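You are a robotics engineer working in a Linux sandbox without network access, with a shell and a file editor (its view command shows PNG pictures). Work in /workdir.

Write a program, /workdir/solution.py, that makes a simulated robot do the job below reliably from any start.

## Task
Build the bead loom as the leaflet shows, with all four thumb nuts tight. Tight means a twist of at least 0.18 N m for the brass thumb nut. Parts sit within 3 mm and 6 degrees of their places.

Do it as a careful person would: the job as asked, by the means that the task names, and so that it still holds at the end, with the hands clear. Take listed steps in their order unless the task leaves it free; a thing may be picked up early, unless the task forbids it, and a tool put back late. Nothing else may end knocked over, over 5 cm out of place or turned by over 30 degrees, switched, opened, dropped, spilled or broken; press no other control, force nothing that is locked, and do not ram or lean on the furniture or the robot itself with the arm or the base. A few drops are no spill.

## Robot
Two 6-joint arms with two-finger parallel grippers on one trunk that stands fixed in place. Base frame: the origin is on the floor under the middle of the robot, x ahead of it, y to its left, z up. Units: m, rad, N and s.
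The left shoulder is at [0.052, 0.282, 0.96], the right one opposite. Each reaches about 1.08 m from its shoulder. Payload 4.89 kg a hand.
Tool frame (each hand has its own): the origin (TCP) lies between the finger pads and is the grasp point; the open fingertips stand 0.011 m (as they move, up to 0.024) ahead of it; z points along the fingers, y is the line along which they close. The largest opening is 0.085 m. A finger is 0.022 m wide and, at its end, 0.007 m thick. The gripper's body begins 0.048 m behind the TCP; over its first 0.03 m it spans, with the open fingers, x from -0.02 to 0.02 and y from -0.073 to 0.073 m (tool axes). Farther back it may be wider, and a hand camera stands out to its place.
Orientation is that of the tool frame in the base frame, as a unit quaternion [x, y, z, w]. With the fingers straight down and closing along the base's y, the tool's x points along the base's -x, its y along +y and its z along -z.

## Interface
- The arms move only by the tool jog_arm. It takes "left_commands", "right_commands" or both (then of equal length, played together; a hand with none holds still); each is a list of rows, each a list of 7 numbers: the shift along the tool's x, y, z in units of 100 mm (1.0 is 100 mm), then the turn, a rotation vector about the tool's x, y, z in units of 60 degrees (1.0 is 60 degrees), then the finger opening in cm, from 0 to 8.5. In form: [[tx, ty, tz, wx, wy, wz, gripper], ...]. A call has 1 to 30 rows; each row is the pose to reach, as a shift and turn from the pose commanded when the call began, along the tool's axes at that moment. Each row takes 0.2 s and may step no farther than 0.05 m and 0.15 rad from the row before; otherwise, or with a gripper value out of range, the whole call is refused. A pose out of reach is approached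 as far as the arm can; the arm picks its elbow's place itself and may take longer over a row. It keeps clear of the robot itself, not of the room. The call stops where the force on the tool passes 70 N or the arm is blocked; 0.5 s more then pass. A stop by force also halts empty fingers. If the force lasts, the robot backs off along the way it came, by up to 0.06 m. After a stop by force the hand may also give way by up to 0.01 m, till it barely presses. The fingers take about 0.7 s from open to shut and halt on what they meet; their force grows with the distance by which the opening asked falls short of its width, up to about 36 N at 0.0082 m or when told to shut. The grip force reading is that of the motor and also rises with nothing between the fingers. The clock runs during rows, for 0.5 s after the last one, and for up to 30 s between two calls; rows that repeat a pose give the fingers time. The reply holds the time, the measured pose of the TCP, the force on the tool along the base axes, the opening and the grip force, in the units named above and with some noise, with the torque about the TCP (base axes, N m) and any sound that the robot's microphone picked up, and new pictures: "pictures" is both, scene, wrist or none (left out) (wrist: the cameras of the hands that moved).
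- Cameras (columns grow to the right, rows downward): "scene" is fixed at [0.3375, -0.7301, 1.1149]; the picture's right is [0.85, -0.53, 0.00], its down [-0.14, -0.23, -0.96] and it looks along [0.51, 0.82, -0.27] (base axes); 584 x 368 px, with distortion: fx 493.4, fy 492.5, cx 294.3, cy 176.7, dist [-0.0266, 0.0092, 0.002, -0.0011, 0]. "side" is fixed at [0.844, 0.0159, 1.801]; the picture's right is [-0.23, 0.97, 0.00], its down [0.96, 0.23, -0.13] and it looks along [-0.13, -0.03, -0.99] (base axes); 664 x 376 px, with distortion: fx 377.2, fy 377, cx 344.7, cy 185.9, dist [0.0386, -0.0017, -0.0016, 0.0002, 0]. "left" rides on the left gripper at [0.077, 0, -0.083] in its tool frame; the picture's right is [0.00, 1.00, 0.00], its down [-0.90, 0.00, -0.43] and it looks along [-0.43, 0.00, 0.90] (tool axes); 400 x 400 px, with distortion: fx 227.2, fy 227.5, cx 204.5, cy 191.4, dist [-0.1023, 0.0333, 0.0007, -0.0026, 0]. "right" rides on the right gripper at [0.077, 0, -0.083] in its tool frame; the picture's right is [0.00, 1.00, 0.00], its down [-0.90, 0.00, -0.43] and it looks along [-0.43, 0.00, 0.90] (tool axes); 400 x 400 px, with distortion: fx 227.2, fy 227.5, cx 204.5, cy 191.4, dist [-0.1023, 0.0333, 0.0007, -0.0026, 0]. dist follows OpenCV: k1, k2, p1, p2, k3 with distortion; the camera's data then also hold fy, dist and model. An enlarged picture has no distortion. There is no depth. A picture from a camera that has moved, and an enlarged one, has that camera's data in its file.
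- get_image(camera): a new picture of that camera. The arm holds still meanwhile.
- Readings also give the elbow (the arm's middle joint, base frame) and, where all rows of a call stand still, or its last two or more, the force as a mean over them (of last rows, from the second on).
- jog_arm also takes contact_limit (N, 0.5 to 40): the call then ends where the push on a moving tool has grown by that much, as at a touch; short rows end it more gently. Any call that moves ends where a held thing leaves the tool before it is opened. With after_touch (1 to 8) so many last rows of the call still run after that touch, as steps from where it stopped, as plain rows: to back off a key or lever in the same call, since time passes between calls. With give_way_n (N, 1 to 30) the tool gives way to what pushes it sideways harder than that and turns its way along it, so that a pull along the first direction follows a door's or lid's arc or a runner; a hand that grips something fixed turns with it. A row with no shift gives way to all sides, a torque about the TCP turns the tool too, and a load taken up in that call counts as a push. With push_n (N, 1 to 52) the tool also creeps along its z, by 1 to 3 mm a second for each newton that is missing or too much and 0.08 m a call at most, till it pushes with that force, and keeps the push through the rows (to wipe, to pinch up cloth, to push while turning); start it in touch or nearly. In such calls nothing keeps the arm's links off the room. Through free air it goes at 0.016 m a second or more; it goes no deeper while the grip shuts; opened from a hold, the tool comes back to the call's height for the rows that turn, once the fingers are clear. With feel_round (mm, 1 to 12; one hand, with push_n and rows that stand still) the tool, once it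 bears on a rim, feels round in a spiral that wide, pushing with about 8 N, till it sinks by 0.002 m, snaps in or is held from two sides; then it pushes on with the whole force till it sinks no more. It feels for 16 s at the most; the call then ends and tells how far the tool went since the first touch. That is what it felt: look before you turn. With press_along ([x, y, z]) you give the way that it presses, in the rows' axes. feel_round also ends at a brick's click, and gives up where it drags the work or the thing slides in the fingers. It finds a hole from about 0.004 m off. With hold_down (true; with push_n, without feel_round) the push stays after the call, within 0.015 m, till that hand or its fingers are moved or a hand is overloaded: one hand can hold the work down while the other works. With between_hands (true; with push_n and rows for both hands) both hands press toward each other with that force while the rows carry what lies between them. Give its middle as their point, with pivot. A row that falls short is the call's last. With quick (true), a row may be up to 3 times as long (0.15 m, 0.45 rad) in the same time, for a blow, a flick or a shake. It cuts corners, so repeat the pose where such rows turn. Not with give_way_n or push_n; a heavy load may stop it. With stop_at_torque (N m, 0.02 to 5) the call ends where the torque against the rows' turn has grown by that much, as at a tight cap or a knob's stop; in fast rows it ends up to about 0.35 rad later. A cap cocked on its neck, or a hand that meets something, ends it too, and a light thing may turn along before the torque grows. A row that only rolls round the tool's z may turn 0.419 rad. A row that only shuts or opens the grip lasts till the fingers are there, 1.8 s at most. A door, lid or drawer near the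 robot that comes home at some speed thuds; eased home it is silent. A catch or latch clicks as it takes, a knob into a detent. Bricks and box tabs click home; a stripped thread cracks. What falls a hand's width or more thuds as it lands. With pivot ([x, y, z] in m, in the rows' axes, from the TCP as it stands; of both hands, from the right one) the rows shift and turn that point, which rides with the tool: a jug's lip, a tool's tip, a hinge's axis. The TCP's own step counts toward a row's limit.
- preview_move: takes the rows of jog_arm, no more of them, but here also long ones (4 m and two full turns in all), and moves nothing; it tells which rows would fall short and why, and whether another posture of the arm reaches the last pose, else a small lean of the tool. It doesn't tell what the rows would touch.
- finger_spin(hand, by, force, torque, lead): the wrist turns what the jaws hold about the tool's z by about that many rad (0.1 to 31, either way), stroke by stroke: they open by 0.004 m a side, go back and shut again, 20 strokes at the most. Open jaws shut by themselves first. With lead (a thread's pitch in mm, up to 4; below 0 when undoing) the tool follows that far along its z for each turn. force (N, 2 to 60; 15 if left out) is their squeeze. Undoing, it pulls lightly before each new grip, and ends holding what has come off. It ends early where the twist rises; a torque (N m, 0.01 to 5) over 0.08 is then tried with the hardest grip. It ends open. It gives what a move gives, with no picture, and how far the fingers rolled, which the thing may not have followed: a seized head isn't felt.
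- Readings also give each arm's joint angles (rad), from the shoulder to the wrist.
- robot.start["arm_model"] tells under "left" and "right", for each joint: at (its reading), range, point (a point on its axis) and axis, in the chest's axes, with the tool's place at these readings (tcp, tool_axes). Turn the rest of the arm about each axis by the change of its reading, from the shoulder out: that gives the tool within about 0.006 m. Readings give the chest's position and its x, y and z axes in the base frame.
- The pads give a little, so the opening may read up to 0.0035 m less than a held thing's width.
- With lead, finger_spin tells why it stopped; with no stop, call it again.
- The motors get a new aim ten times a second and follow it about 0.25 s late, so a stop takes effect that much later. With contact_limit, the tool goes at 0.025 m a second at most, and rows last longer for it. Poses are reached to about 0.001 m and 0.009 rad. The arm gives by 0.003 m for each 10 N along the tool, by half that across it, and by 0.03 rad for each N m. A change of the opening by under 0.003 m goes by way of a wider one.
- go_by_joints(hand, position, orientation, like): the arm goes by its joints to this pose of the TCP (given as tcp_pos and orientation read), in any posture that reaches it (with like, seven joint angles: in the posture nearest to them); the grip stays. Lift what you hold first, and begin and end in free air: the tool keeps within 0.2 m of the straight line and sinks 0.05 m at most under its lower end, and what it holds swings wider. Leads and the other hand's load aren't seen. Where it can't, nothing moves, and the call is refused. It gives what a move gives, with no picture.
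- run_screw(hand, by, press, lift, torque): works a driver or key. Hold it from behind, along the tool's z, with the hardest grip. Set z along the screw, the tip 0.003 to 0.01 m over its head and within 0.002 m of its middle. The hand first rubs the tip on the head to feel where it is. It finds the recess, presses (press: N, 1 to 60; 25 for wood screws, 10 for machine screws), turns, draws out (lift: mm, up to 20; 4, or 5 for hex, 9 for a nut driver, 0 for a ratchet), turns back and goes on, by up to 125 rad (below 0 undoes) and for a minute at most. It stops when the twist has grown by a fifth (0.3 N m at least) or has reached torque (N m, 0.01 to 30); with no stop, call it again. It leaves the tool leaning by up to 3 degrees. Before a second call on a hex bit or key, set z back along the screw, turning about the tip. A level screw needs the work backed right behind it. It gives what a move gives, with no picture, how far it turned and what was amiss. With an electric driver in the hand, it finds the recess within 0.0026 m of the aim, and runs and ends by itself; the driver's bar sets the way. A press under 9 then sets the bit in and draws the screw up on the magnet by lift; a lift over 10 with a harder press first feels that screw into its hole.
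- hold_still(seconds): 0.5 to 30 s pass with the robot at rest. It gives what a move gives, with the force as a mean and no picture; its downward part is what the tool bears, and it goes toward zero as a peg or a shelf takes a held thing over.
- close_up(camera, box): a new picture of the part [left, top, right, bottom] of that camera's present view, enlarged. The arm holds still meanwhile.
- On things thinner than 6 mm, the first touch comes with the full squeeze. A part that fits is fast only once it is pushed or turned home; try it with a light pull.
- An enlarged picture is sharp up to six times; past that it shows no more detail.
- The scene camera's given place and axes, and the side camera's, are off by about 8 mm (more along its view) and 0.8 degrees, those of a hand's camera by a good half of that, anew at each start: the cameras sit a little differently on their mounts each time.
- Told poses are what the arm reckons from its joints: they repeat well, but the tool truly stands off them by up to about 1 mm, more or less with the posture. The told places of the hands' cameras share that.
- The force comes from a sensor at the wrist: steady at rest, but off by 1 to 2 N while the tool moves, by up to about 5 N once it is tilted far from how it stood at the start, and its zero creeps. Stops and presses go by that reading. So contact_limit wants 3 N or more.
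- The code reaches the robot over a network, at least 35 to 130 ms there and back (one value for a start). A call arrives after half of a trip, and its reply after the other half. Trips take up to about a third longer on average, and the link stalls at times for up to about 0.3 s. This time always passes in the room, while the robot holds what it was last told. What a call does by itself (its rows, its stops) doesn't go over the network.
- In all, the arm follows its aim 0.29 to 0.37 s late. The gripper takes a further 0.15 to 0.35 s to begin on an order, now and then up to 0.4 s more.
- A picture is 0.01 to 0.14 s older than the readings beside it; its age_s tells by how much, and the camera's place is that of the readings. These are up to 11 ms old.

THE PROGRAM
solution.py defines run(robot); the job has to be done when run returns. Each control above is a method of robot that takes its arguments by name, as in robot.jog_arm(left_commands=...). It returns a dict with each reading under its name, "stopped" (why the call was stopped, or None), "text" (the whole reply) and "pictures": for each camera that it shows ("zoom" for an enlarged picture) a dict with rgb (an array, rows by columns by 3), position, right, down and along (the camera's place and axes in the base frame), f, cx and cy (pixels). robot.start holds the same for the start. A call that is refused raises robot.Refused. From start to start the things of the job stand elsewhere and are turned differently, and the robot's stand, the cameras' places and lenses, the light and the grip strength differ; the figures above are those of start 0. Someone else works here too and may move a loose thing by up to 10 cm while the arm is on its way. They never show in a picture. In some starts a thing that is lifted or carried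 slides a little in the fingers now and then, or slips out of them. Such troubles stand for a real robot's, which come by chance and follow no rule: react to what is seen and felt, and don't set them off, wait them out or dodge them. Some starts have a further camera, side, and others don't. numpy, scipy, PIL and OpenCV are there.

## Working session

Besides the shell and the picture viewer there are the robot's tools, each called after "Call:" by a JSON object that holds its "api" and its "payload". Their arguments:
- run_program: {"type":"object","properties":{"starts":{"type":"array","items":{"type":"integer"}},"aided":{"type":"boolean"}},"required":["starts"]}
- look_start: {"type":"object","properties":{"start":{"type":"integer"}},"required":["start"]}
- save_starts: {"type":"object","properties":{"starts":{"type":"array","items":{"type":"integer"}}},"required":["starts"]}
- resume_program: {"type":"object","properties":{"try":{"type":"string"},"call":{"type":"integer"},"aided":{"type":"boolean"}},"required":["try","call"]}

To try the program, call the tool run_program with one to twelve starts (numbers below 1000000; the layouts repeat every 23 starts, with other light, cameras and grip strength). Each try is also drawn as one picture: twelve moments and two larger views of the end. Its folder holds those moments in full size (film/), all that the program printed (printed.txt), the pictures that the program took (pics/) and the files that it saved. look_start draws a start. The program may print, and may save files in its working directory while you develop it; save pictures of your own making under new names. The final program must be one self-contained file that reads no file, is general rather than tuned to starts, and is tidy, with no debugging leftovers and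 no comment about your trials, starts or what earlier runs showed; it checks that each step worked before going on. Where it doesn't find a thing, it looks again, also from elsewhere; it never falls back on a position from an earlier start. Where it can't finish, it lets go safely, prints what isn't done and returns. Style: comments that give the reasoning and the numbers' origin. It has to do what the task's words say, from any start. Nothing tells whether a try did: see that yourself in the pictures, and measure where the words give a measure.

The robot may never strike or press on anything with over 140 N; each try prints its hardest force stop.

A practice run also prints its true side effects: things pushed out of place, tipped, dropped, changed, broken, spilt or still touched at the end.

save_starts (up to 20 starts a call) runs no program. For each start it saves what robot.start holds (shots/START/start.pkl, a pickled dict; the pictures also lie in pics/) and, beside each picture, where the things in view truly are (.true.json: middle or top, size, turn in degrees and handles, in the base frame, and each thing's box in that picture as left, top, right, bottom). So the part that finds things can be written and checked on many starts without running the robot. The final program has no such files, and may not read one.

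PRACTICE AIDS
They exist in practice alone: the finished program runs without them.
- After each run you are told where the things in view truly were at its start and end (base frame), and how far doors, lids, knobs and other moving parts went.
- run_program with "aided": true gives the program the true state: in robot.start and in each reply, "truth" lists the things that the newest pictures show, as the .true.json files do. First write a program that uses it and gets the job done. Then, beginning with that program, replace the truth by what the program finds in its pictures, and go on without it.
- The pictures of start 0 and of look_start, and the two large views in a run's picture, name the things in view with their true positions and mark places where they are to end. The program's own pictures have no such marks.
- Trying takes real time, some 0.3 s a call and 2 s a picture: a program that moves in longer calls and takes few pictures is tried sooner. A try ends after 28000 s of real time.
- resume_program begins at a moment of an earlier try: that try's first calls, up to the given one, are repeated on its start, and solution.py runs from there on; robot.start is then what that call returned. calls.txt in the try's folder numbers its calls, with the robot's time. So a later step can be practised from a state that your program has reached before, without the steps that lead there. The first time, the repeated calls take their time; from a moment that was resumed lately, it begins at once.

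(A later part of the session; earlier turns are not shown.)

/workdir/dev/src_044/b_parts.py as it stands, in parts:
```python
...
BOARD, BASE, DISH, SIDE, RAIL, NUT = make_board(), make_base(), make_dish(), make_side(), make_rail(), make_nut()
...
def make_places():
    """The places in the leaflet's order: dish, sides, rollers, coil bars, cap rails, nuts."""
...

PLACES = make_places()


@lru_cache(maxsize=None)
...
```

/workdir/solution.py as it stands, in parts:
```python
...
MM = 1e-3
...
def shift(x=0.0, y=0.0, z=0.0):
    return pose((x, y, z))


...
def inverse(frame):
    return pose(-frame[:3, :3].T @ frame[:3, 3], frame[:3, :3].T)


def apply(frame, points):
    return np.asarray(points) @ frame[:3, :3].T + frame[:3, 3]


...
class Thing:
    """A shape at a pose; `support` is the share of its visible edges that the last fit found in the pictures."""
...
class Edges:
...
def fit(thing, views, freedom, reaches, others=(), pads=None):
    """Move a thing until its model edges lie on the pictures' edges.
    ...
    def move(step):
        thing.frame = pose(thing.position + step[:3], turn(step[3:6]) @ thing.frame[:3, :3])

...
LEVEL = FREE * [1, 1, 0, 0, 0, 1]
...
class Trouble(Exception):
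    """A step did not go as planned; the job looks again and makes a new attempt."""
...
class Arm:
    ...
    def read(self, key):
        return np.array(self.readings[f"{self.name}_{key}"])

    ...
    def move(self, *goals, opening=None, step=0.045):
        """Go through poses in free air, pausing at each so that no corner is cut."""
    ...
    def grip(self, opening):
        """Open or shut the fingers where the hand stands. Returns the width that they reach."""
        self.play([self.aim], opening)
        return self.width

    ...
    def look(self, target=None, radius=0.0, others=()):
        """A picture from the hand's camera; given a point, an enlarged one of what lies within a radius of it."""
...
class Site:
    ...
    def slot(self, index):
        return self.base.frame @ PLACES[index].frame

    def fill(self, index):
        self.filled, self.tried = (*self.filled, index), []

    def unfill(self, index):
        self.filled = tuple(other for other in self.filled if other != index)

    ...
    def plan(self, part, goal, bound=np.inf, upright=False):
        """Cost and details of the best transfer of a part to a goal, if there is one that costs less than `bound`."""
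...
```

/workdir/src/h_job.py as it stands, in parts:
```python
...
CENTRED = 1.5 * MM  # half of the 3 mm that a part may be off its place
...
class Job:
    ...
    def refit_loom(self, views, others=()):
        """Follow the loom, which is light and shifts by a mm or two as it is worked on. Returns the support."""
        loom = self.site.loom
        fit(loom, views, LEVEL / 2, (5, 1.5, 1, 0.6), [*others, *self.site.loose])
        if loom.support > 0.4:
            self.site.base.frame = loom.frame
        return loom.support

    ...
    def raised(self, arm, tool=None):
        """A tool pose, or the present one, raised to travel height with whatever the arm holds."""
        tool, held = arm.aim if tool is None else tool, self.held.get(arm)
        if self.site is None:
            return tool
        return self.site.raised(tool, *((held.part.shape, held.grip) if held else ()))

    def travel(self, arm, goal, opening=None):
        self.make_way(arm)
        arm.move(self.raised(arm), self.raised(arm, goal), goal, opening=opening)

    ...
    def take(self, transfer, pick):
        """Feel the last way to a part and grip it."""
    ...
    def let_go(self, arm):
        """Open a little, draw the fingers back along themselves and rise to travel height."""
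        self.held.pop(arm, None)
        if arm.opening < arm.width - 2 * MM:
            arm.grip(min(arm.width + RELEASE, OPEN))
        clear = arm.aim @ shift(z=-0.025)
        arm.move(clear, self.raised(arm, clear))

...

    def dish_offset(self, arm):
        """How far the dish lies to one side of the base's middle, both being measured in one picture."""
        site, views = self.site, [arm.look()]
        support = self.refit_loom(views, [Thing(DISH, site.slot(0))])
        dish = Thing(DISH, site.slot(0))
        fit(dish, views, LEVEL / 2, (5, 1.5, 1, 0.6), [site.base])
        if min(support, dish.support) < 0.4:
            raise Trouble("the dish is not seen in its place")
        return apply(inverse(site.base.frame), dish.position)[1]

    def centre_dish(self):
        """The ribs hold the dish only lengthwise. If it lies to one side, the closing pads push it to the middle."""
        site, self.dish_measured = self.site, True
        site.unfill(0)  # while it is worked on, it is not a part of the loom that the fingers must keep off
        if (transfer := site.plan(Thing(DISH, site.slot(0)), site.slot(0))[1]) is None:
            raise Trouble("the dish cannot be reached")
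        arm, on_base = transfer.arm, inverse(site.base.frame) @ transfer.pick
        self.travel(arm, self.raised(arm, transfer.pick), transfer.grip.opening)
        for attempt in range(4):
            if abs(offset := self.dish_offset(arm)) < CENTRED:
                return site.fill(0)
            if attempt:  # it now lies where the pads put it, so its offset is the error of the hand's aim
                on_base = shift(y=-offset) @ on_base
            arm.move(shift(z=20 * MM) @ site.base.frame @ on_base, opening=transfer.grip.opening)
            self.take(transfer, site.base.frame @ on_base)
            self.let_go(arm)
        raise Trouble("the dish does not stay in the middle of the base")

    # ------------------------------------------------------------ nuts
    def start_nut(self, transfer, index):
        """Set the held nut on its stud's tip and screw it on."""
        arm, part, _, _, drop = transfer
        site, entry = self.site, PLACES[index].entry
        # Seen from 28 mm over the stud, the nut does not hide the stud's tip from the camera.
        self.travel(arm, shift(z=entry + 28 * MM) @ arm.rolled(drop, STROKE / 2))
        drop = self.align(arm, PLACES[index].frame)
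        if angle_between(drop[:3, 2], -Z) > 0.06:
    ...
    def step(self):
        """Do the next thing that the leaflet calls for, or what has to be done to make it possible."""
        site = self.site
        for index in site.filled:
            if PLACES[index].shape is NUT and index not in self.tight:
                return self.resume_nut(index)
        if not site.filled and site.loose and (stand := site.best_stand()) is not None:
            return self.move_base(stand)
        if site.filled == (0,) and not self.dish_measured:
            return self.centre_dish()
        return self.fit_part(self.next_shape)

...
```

Call:
{"api": "run_program", "payload": {"starts": [922,232,462,230,938,20]}}

```text
start 922: the program crashed; ended at 92 s after 45 calls; force stops 0; side effects: none; picture: runs/045_start922/film.png
truly, at the start (base frame, m): bead loom base middle [0.672, 0.566, 0.792], turned -45.0 degrees; teal bead dish middle [0.52, 0.52, 0.759], turned -45.0 degrees; notched loom side middle [0.491, 0.654, 0.775], turned 45.0 degrees; loom cap rail middle [0.76, 0.385, 0.762], turned 45.0 degrees; warp roller middle [0.46, 0.791, 0.766], turned -45.0 degrees; coil bar middle [0.895, 0.356, 0.766], turned -45.0 degrees; notched loom side middle [0.387, 0.659, 0.775], turned 45.0 degrees; loom cap rail middle [0.795, 0.35, 0.762], turned 45.0 degrees; warp roller middle [0.365, 0.696, 0.766], turned -45.0 degrees; coil bar middle [0.8, 0.261, 0.766], turned -45.0 degrees; brass thumb nut middle [0.669, 0.355, 0.757], turned -149.0 degrees; brass thumb nut middle [0.573, 0.296, 0.747], turned 41.0 degrees; brass thumb nut middle [0.467, 0.409, 0.747], turned 28.0 degrees; brass thumb nut middle [0.799, 0.195, 0.757], turned 78.0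 degrees; blue bead board middle [0.626, 0.52, 0.753], turned -45.0 degrees
truly, at the end (base frame, m): bead loom base middle [0.672, 0.566, 0.792], turned -45.0 degrees; teal bead dish middle [0.673, 0.566, 0.776], turned -46.0 degrees; notched loom side middle [0.491, 0.654, 0.775], turned 45.0 degrees; loom cap rail middle [0.76, 0.385, 0.762], turned 45.0 degrees; warp roller middle [0.46, 0.791, 0.766], turned -45.0 degrees; coil bar middle [0.895, 0.356, 0.766], turned -45.0 degrees; notched loom side middle [0.387, 0.659, 0.775], turned 45.0 degrees; loom cap rail middle [0.795, 0.35, 0.762], turned 45.0 degrees; warp roller middle [0.365, 0.696, 0.766], turned -45.0 degrees; coil bar middle [0.8, 0.261, 0.766], turned -45.0 degrees; brass thumb nut middle [0.669, 0.355, 0.757], turned -149.0 degrees; brass thumb nut middle [0.573, 0.296, 0.747], turned 41.0 degrees; brass thumb nut middle [0.467, 0.409, 0.747], turned 28.0 degrees; brass thumb nut middle [0.799, 0.195, 0.757], turned 78.0 degrees; blue bead board middle [0.626, 0.52, 0.753], turned -45.0 degrees; bead loom leaflet middle [0.777, 0.762, 0.873], turned -47.0 degrees
forced 3.5
t 83.7 left lean 0.00 offset 3.28 base [672.6 565.8 750.5]
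t 92.1 left lean 0.00 offset -0.58 base [672.6 565.6 750.5]
filled (0,)
Traceback (most recent call last):
  File "solution.py", line 2182, in run
    in_order = job.attempt(job.step) if in_order else job.attempt(job.free_hands, job.take_stock, job.step)
               ~~~~~~~~~~~^^^^^^^^^^
  File "solution.py", line 2166, in attempt
    action()
    ~~~~~~^^
  File "solution.py", line 2103, in step
    return self.centre_dish()
           ~~~~~~~~~~~~~~~~^^
  File "solution.py", line 2203, in _cut
    raise RuntimeError("short test cut off on purpose")
RuntimeError: short test cut off on purpose

start 232: the program crashed; ended at 93 s after 45 calls; force stops 0; side effects: none; picture: runs/045_start232/film.png
truly, at the start (base frame, m): bead loom base middle [0.672, 0.566, 0.792], turned -45.0 degrees; teal bead dish middle [0.52, 0.52, 0.759], turned -45.0 degrees; notched loom side middle [0.491, 0.654, 0.775], turned 45.0 degrees; loom cap rail middle [0.76, 0.385, 0.762], turned 45.0 degrees; warp roller middle [0.46, 0.791, 0.766], turned -45.0 degrees; coil bar middle [0.895, 0.356, 0.766], turned -45.0 degrees; notched loom side middle [0.387, 0.659, 0.775], turned 45.0 degrees; loom cap rail middle [0.795, 0.35, 0.762], turned 45.0 degrees; warp roller middle [0.365, 0.696, 0.766], turned -45.0 degrees; coil bar middle [0.8, 0.261, 0.766], turned -45.0 degrees; brass thumb nut middle [0.669, 0.355, 0.757], turned -149.0 degrees; brass thumb nut middle [0.573, 0.296, 0.747], turned 41.0 degrees; brass thumb nut middle [0.467, 0.409, 0.747], turned 28.0 degrees; brass thumb nut middle [0.799, 0.195, 0.757], turned 78.0 degrees; blue bead board middle [0.626, 0.52, 0.753], turned -45.0 degrees
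truly, at the end (base frame, m): bead loom base middle [0.672, 0.566, 0.792], turned -45.0 degrees; teal bead dish middle [0.672, 0.566, 0.776], turned -45.0 degrees; notched loom side middle [0.491, 0.654, 0.775], turned 45.0 degrees; loom cap rail middle [0.76, 0.385, 0.762], turned 45.0 degrees; warp roller middle [0.46, 0.791, 0.766], turned -45.0 degrees; coil bar middle [0.895, 0.356, 0.766], turned -45.0 degrees; notched loom side middle [0.387, 0.659, 0.775], turned 45.0 degrees; loom cap rail middle [0.795, 0.35, 0.762], turned 45.0 degrees; warp roller middle [0.365, 0.696, 0.766], turned -45.0 degrees; coil bar middle [0.8, 0.261, 0.766], turned -45.0 degrees; brass thumb nut middle [0.669, 0.355, 0.757], turned -149.0 degrees; brass thumb nut middle [0.573, 0.296, 0.747], turned 41.0 degrees; brass thumb nut middle [0.467, 0.409, 0.747], turned 28.0 degrees; brass thumb nut middle [0.799, 0.195, 0.757], turned 78.0 degrees; blue bead board middle [0.626, 0.52, 0.753], turned -45.0 degrees; bead loom leaflet middle [0.777, 0.762, 0.873], turned -47.0 degrees
forced -3.5
t 84.6 left lean 0.00 offset -3.56 base [671.2 565.2 749.5]
t 93.0 left lean 0.00 offset -0.08 base [671.3 565.2 749.5]
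filled (0,)
Traceback (most recent call last):
  File "solution.py", line 2182, in run
    in_order = job.attempt(job.step) if in_order else job.attempt(job.free_hands, job.take_stock, job.step)
               ~~~~~~~~~~~^^^^^^^^^^
  File "solution.py", line 2166, in attempt
    action()
    ~~~~~~^^
  File "solution.py", line 2103, in step
    return self.centre_dish()
           ~~~~~~~~~~~~~~~~^^
  File "solution.py", line 2203, in _cut
    raise RuntimeError("short test cut off on purpose")
RuntimeError: short test cut off on purpose

start 462: the program crashed; ended at 99 s after 45 calls; force stops 0; side effects: none; picture: runs/045_start462/film.png
truly, at the start (base frame, m): bead loom base middle [0.672, 0.566, 0.792], turned -45.0 degrees; teal bead dish middle [0.52, 0.52, 0.759], turned -45.0 degrees; notched loom side middle [0.491, 0.654, 0.775], turned 45.0 degrees; loom cap rail middle [0.76, 0.385, 0.762], turned 45.0 degrees; warp roller middle [0.46, 0.791, 0.766], turned -45.0 degrees; coil bar middle [0.895, 0.356, 0.766], turned -45.0 degrees; notched loom side middle [0.387, 0.659, 0.775], turned 45.0 degrees; loom cap rail middle [0.795, 0.35, 0.762], turned 45.0 degrees; warp roller middle [0.365, 0.696, 0.766], turned -45.0 degrees; coil bar middle [0.8, 0.261, 0.766], turned -45.0 degrees; brass thumb nut middle [0.669, 0.355, 0.757], turned -149.0 degrees; brass thumb nut middle [0.573, 0.296, 0.747], turned 41.0 degrees; brass thumb nut middle [0.467, 0.409, 0.747], turned 28.0 degrees; brass thumb nut middle [0.799, 0.195, 0.757], turned 78.0 degrees
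truly, at the end (base frame, m): bead loom base middle [0.672, 0.566, 0.792], turned -45.0 degrees; teal bead dish middle [0.672, 0.566, 0.776], turned -45.0 degrees; notched loom side middle [0.491, 0.654, 0.775], turned 45.0 degrees; loom cap rail middle [0.76, 0.385, 0.762], turned 45.0 degrees; warp roller middle [0.46, 0.791, 0.766], turned -45.0 degrees; coil bar middle [0.895, 0.356, 0.766], turned -45.0 degrees; notched loom side middle [0.387, 0.659, 0.775], turned 45.0 degrees; loom cap rail middle [0.795, 0.35, 0.762], turned 45.0 degrees; warp roller middle [0.365, 0.696, 0.766], turned -45.0 degrees; coil bar middle [0.8, 0.261, 0.766], turned -45.0 degrees; brass thumb nut middle [0.669, 0.355, 0.757], turned -149.0 degrees; brass thumb nut middle [0.573, 0.296, 0.747], turned 41.0 degrees; brass thumb nut middle [0.467, 0.409, 0.747], turned 28.0 degrees; brass thumb nut middle [0.799, 0.195, 0.757], turned 78.0 degrees; blue bead board middle [0.626, 0.52, 0.753], turned -45.0 degrees; bead loom leaflet middle [0.777, 0.762, 0.873], turned -47.0 degrees
forced 3.5
t 90.1 left lean 0.00 offset 3.60 base [672.  564.9 750. ]
t 99.0 left lean 0.00 offset -0.10 base [672.  565.1 750. ]
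filled (0,)
Traceback (most recent call last):
  File "solution.py", line 2182, in run
    in_order = job.attempt(job.step) if in_order else job.attempt(job.free_hands, job.take_stock, job.step)
               ~~~~~~~~~~~^^^^^^^^^^
  File "solution.py", line 2166, in attempt
    action()
    ~~~~~~^^
  File "solution.py", line 2103, in step
    return self.centre_dish()
           ~~~~~~~~~~~~~~~~^^
  File "solution.py", line 2203, in _cut
    raise RuntimeError("short test cut off on purpose")
RuntimeError: short test cut off on purpose

start 230: the program crashed; ended at 180 s after 86 calls; force stops 0; side effects: none; picture: runs/045_start230/film.png
truly, at the start (base frame, m): bead loom base middle [0.875, 0.025, 0.792], turned -90.0 degrees; teal bead dish middle [0.698, 0.022, 0.759], turned 77.0 degrees; notched loom side middle [0.81, 0.215, 0.775], turned 0.0 degrees; loom cap rail middle [0.81, -0.165, 0.762], turned 0.0 degrees; warp roller middle [0.885, 0.334, 0.766], turned -90.0 degrees; coil bar middle [0.885, -0.281, 0.766], turned -90.0 degrees; notched loom side middle [0.81, 0.27, 0.775], turned 0.0 degrees; loom cap rail middle [0.81, -0.215, 0.762], turned 0.0 degrees; warp roller middle [0.75, 0.334, 0.766], turned -90.0 degrees; coil bar middle [0.75, -0.281, 0.766], turned -90.0 degrees; brass thumb nut middle [0.769, -0.048, 0.757], turned -61.0 degrees; brass thumb nut middle [0.635, -0.099, 0.749], turned -35.0 degrees; brass thumb nut middle [0.748, -0.11, 0.757], turned 47.0 degrees; brass thumb nut middle [0.63, -0.033, 0.747], turned 70.0 degrees; blue bead board middle [0.81, 0.025, 0.753], turned -90.0 degrees
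truly, at the end (base frame, m): bead loom base middle [0.804, 0.016, 0.792], turned -90.0 degrees; teal bead dish middle [0.804, 0.016, 0.776], turned 91.0 degrees; notched loom side middle [0.81, 0.215, 0.775], turned 0.0 degrees; loom cap rail middle [0.81, -0.165, 0.762], turned 0.0 degrees; warp roller middle [0.885, 0.334, 0.766], turned -90.0 degrees; coil bar middle [0.885, -0.281, 0.766], turned -90.0 degrees; notched loom side middle [0.81, 0.27, 0.775], turned 0.0 degrees; loom cap rail middle [0.81, -0.215, 0.762], turned 0.0 degrees; warp roller middle [0.75, 0.334, 0.766], turned -90.0 degrees; coil bar middle [0.75, -0.281, 0.766], turned -90.0 degrees; brass thumb nut middle [0.771, -0.376, 0.747], turned -82.0 degrees; brass thumb nut middle [0.635, -0.099, 0.749], turned -35.0 degrees; brass thumb nut middle [0.71, 0.125, 0.757], turned 60.0 degrees; brass thumb nut middle [0.63, -0.033, 0.747], turned 70.0 degrees; blue bead board middle [0.81, 0.025, 0.753], turned -90.0 degrees; bead loom leaflet middle [1.098, 0.046, 0.873], turned -88.0 degrees
forced -3.5
t 170.9 right lean 0.00 offset -3.45 base [803.8  16.4 750.2]
t 179.5 right lean 0.00 offset -0.03 base [803.8  16.4 750.2]
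filled (0,)
Traceback (most recent call last):
  File "solution.py", line 2182, in run
    in_order = job.attempt(job.step) if in_order else job.attempt(job.free_hands, job.take_stock, job.step)
               ~~~~~~~~~~~^^^^^^^^^^
  File "solution.py", line 2166, in attempt
    action()
    ~~~~~~^^
  File "solution.py", line 2103, in step
    return self.centre_dish()
           ~~~~~~~~~~~~~~~~^^
  File "solution.py", line 2203, in _cut
    raise RuntimeError("short test cut off on purpose")
RuntimeError: short test cut off on purpose

start 938: the program crashed; ended at 150 s after 73 calls; force stops 0; side effects: none; picture: runs/045_start938/film.png
truly, at the start (base frame, m): bead loom base middle [0.875, 0.025, 0.792], turned -90.0 degrees; teal bead dish middle [0.703, -0.072, 0.759], turned 1.0 degrees; notched loom side middle [0.81, 0.215, 0.775], turned 0.0 degrees; loom cap rail middle [0.81, -0.165, 0.762], turned 0.0 degrees; warp roller middle [0.885, 0.334, 0.766], turned -90.0 degrees; coil bar middle [0.885, -0.281, 0.766], turned -90.0 degrees; notched loom side middle [0.81, 0.27, 0.775], turned 0.0 degrees; loom cap rail middle [0.81, -0.215, 0.762], turned 0.0 degrees; warp roller middle [0.75, 0.334, 0.766], turned -90.0 degrees; coil bar middle [0.75, -0.281, 0.766], turned -90.0 degrees; brass thumb nut middle [0.758, -0.332, 0.757], turned 104.0 degrees; brass thumb nut middle [0.628, 0.077, 0.747], turned -143.0 degrees; brass thumb nut middle [0.661, 0.016, 0.757], turned -102.0 degrees; brass thumb nut middle [0.636, 0.201, 0.751], turned -82.0 degrees; blue bead board middle [0.81, 0.025, 0.753], turned -90.0 degrees
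truly, at the end (base frame, m): bead loom base middle [0.804, 0.016, 0.792], turned -89.0 degrees; teal bead dish middle [0.804, 0.016, 0.776], turned 91.0 degrees; notched loom side middle [0.81, 0.215, 0.775], turned 0.0 degrees; loom cap rail middle [0.81, -0.165, 0.762], turned 0.0 degrees; warp roller middle [0.885, 0.334, 0.766], turned -90.0 degrees; coil bar middle [0.885, -0.281, 0.766], turned -90.0 degrees; notched loom side middle [0.81, 0.27, 0.775], turned 0.0 degrees; loom cap rail middle [0.81, -0.215, 0.762], turned 0.0 degrees; warp roller middle [0.75, 0.334, 0.766], turned -90.0 degrees; coil bar middle [0.75, -0.281, 0.766], turned -90.0 degrees; brass thumb nut middle [0.758, -0.332, 0.757], turned 104.0 degrees; brass thumb nut middle [0.628, 0.077, 0.747], turned -143.0 degrees; brass thumb nut middle [0.661, 0.016, 0.757], turned -102.0 degrees; brass thumb nut middle [0.636, 0.201, 0.751], turned -82.0 degrees; blue bead board middle [0.81, 0.025, 0.753], turned -90.0 degrees; bead loom leaflet middle [1.082, -0.037, 0.873], turned -89.0 degrees
forced -3.5
t 141.7 right lean 0.00 offset -3.61 base [804.   16.1 749.4]
t 149.9 right lean 0.00 offset 0.34 base [804.3  16.2 749.4]
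filled (0,)
Traceback (most recent call last):
  File "solution.py", line 2182, in run
    in_order = job.attempt(job.step) if in_order else job.attempt(job.free_hands, job.take_stock, job.step)
               ~~~~~~~~~~~^^^^^^^^^^
  File "solution.py", line 2166, in attempt
    action()
    ~~~~~~^^
  File "solution.py", line 2103, in step
    return self.centre_dish()
           ~~~~~~~~~~~~~~~~^^
  File "solution.py", line 2203, in _cut
    raise RuntimeError("short test cut off on purpose")
RuntimeError: short test cut off on purpose

start 20: the program crashed; ended at 161 s after 74 calls; force stops 0; side effects: none; picture: runs/045_start20/film.png
truly, at the start (base frame, m): bead loom base middle [0.875, -0.025, 0.792], turned -90.0 degrees; teal bead dish middle [0.661, 0.022, 0.759], turned -74.0 degrees; notched loom side middle [0.81, 0.165, 0.775], turned 0.0 degrees; loom cap rail middle [0.81, -0.215, 0.762], turned 0.0 degrees; warp roller middle [0.885, 0.284, 0.766], turned -90.0 degrees; coil bar middle [0.885, -0.331, 0.766], turned -90.0 degrees; notched loom side middle [0.81, 0.22, 0.775], turned 0.0 degrees; loom cap rail middle [0.81, -0.265, 0.762], turned 0.0 degrees; warp roller middle [0.75, 0.284, 0.766], turned -90.0 degrees; coil bar middle [0.75, -0.331, 0.766], turned -90.0 degrees; brass thumb nut middle [0.72, -0.171, 0.757], turned -95.0 degrees; brass thumb nut middle [0.864, -0.406, 0.747], turned 84.0 degrees; brass thumb nut middle [0.786, -0.025, 0.757], turned 49.0 degrees; brass thumb nut middle [0.805, -0.396, 0.749], turned -37.0 degrees; blue bead board middle [0.81, -0.025, 0.753], turned -90.0 degrees
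truly, at the end (base frame, m): bead loom base middle [0.803, -0.02, 0.792], turned -91.0 degrees; teal bead dish middle [0.802, -0.021, 0.776], turned -91.0 degrees; notched loom side middle [0.81, 0.165, 0.775], turned 0.0 degrees; loom cap rail middle [0.81, -0.215, 0.762], turned 0.0 degrees; warp roller middle [0.885, 0.284, 0.766], turned -90.0 degrees; coil bar middle [0.885, -0.331, 0.766], turned -90.0 degrees; notched loom side middle [0.81, 0.22, 0.775], turned 0.0 degrees; loom cap rail middle [0.81, -0.265, 0.762], turned 0.0 degrees; warp roller middle [0.75, 0.284, 0.766], turned -90.0 degrees; coil bar middle [0.75, -0.331, 0.766], turned -90.0 degrees; brass thumb nut middle [0.72, -0.171, 0.757], turned -95.0 degrees; brass thumb nut middle [0.864, -0.406, 0.747], turned 84.0 degrees; brass thumb nut middle [0.709, -0.066, 0.757], turned 38.0 degrees; brass thumb nut middle [0.805, -0.396, 0.749], turned -37.0 degrees; blue bead board middle [0.81, -0.025, 0.753], turned -90.0 degrees; bead loom leaflet middle [1.093, -0.1, 0.873], turned -87.0 degrees
forced -3.5
t 152.0 right lean 0.00 offset -2.50 base [802.9 -19.9 749.7]
t 161.0 right lean 0.00 offset 0.87 base [803.2 -19.9 749.7]
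filled (0,)
Traceback (most recent call last):
  File "solution.py", line 2182, in run
    in_order = job.attempt(job.step) if in_order else job.attempt(job.free_hands, job.take_stock, job.step)
               ~~~~~~~~~~~^^^^^^^^^^
  File "solution.py", line 2166, in attempt
    action()
    ~~~~~~^^
  File "solution.py", line 2103, in step
    return self.centre_dish()
           ~~~~~~~~~~~~~~~~^^
  File "solution.py", line 2203, in _cut
    raise RuntimeError("short test cut off on purpose")
RuntimeError: short test cut off on purpose
```

```bash
cd /workdir; cp dev/solution_044.py solution.py
```

```text
(no output)
```

```bash
cd /workdir; python3 - <<'E'
p='src/h_job.py'; s=open(p).read()
a=s.index('    def dish_offset'); b=s.index('    # ------------------------------------------------------------ nuts')
s=s[:a]+'''    def dish_offset(self, arm):
        """How far the dish lies to one side of the base's middle, both being measured in one picture."""
        site, views = self.site, [arm.look()]
        support = self.refit_loom(views, [Thing(DISH, site.slot(DISH_PLACE))])
        dish = Thing(DISH, site.slot(DISH_PLACE))
        fit(dish, views, LEVEL / 2, (5, 1.5, 1, 0.6), [site.base])
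        if min(support, dish.support) < 0.4:
            raise Trouble("the dish is not seen in its place")
        return apply(inverse(site.base.frame), dish.position)[1]

    def centre_dish(self):
        """The ribs hold the dish only lengthwise. If it lies to one side, the closing pads push it to the middle."""
        site, slot, self.dish_measured = self.site, self.site.slot(DISH_PLACE), True
        site.unfill(DISH_PLACE)  # while it is worked on, it is not a part of the loom that the fingers must keep off
        if (transfer := site.plan(Thing(DISH, slot), slot)[1]) is None:
            raise Trouble("the dish cannot be reached")
        arm, on_base = transfer.arm, inverse(site.base.frame) @ transfer.pick
        self.travel(arm, self.raised(arm, transfer.pick), transfer.grip.opening)
        for attempt in range(4):
            if abs(offset := self.dish_offset(arm)) < CENTRED:
                return site.fill(DISH_PLACE)
            if attempt:  # it now lies where the pads put it, so its offset is the error of the hand's aim
                on_base = shift(y=-offset) @ on_base
            arm.move(shift(z=20 * MM) @ site.base.frame @ on_base, opening=transfer.grip.opening)
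            self.take(transfer, site.base.frame @ on_base)
            self.let_go(arm)
        raise Trouble("the dish does not stay in the middle of the base")

'''+s[b:]
s=s.replace("if site.filled == (0,) and","if site.filled == (DISH_PLACE,) and",1)
open(p,'w').write(s)
p='src/b_parts.py'; s=open(p).read()
assert s.count("PLACES = make_places()\n")==1
s=s.replace("PLACES = make_places()\n","PLACES = make_places()\nDISH_PLACE = 0\n")
open(p,'w').write(s)
E
dev/build.sh && awk 'length>120' solution.py; python3 -m pyflakes solution.py 2>&1 | head; python3 -c "import solution; print(solution.DISH_PLACE, solution.CENTRED, solution.PLACES[0].shape.name)"; diff dev/solution_044.py solution.py; cp solution.py dev/solution_046.py; cp -r src dev/src_046
```

```text
python3.13: No module named pyflakes
0 0.0015 dish
362a363
> DISH_PLACE = 0
1603a1605
> CENTRED = 1.5 * MM  # half of the 3 mm that a part may be off its place
1614c1616
<         self.site, self.surveys, self.tight = None, 0, set()
---
>         self.site, self.surveys, self.tight, self.dish_measured = None, 0, set(), False
1963a1966,1993
>     def dish_offset(self, arm):
>         """How far the dish lies to one side of the base's middle, both being measured in one picture."""
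>         site, views = self.site, [arm.look()]
>         support = self.refit_loom(views, [Thing(DISH, site.slot(DISH_PLACE))])
>         dish = Thing(DISH, site.slot(DISH_PLACE))
>         fit(dish, views, LEVEL / 2, (5, 1.5, 1, 0.6), [site.base])
>         if min(support, dish.support) < 0.4:
>             raise Trouble("the dish is not seen in its place")
>         return apply(inverse(site.base.frame), dish.position)[1]
> 
>     def centre_dish(self):
>         """The ribs hold the dish only lengthwise. If it lies to one side, the closing pads push it to the middle."""
>         site, slot, self.dish_measured = self.site, self.site.slot(DISH_PLACE), True
>         site.unfill(DISH_PLACE)  # while it is worked on, it is not a part of the loom that the fingers must keep off
>         if (transfer := site.plan(Thing(DISH, slot), slot)[1]) is None:
>             raise Trouble("the dish cannot be reached")
>         arm, on_base = transfer.arm, inverse(site.base.frame) @ transfer.pick
>         self.travel(arm, self.raised(arm, transfer.pick), transfer.grip.opening)
>         for attempt in range(4):
>             if abs(offset := self.dish_offset(arm)) < CENTRED:
>                 return site.fill(DISH_PLACE)
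>             if attempt:  # it now lies where the pads put it, so its offset is the error of the hand's aim
>                 on_base = shift(y=-offset) @ on_base
>             arm.move(shift(z=20 * MM) @ site.base.frame @ on_base, opening=transfer.grip.opening)
>             self.take(transfer, site.base.frame @ on_base)
>             self.let_go(arm)
>         raise Trouble("the dish does not stay in the middle of the base")
> 
2072a2103,2104
>         if site.filled == (DISH_PLACE,) and not self.dish_measured:
>             return self.centre_dish()
```

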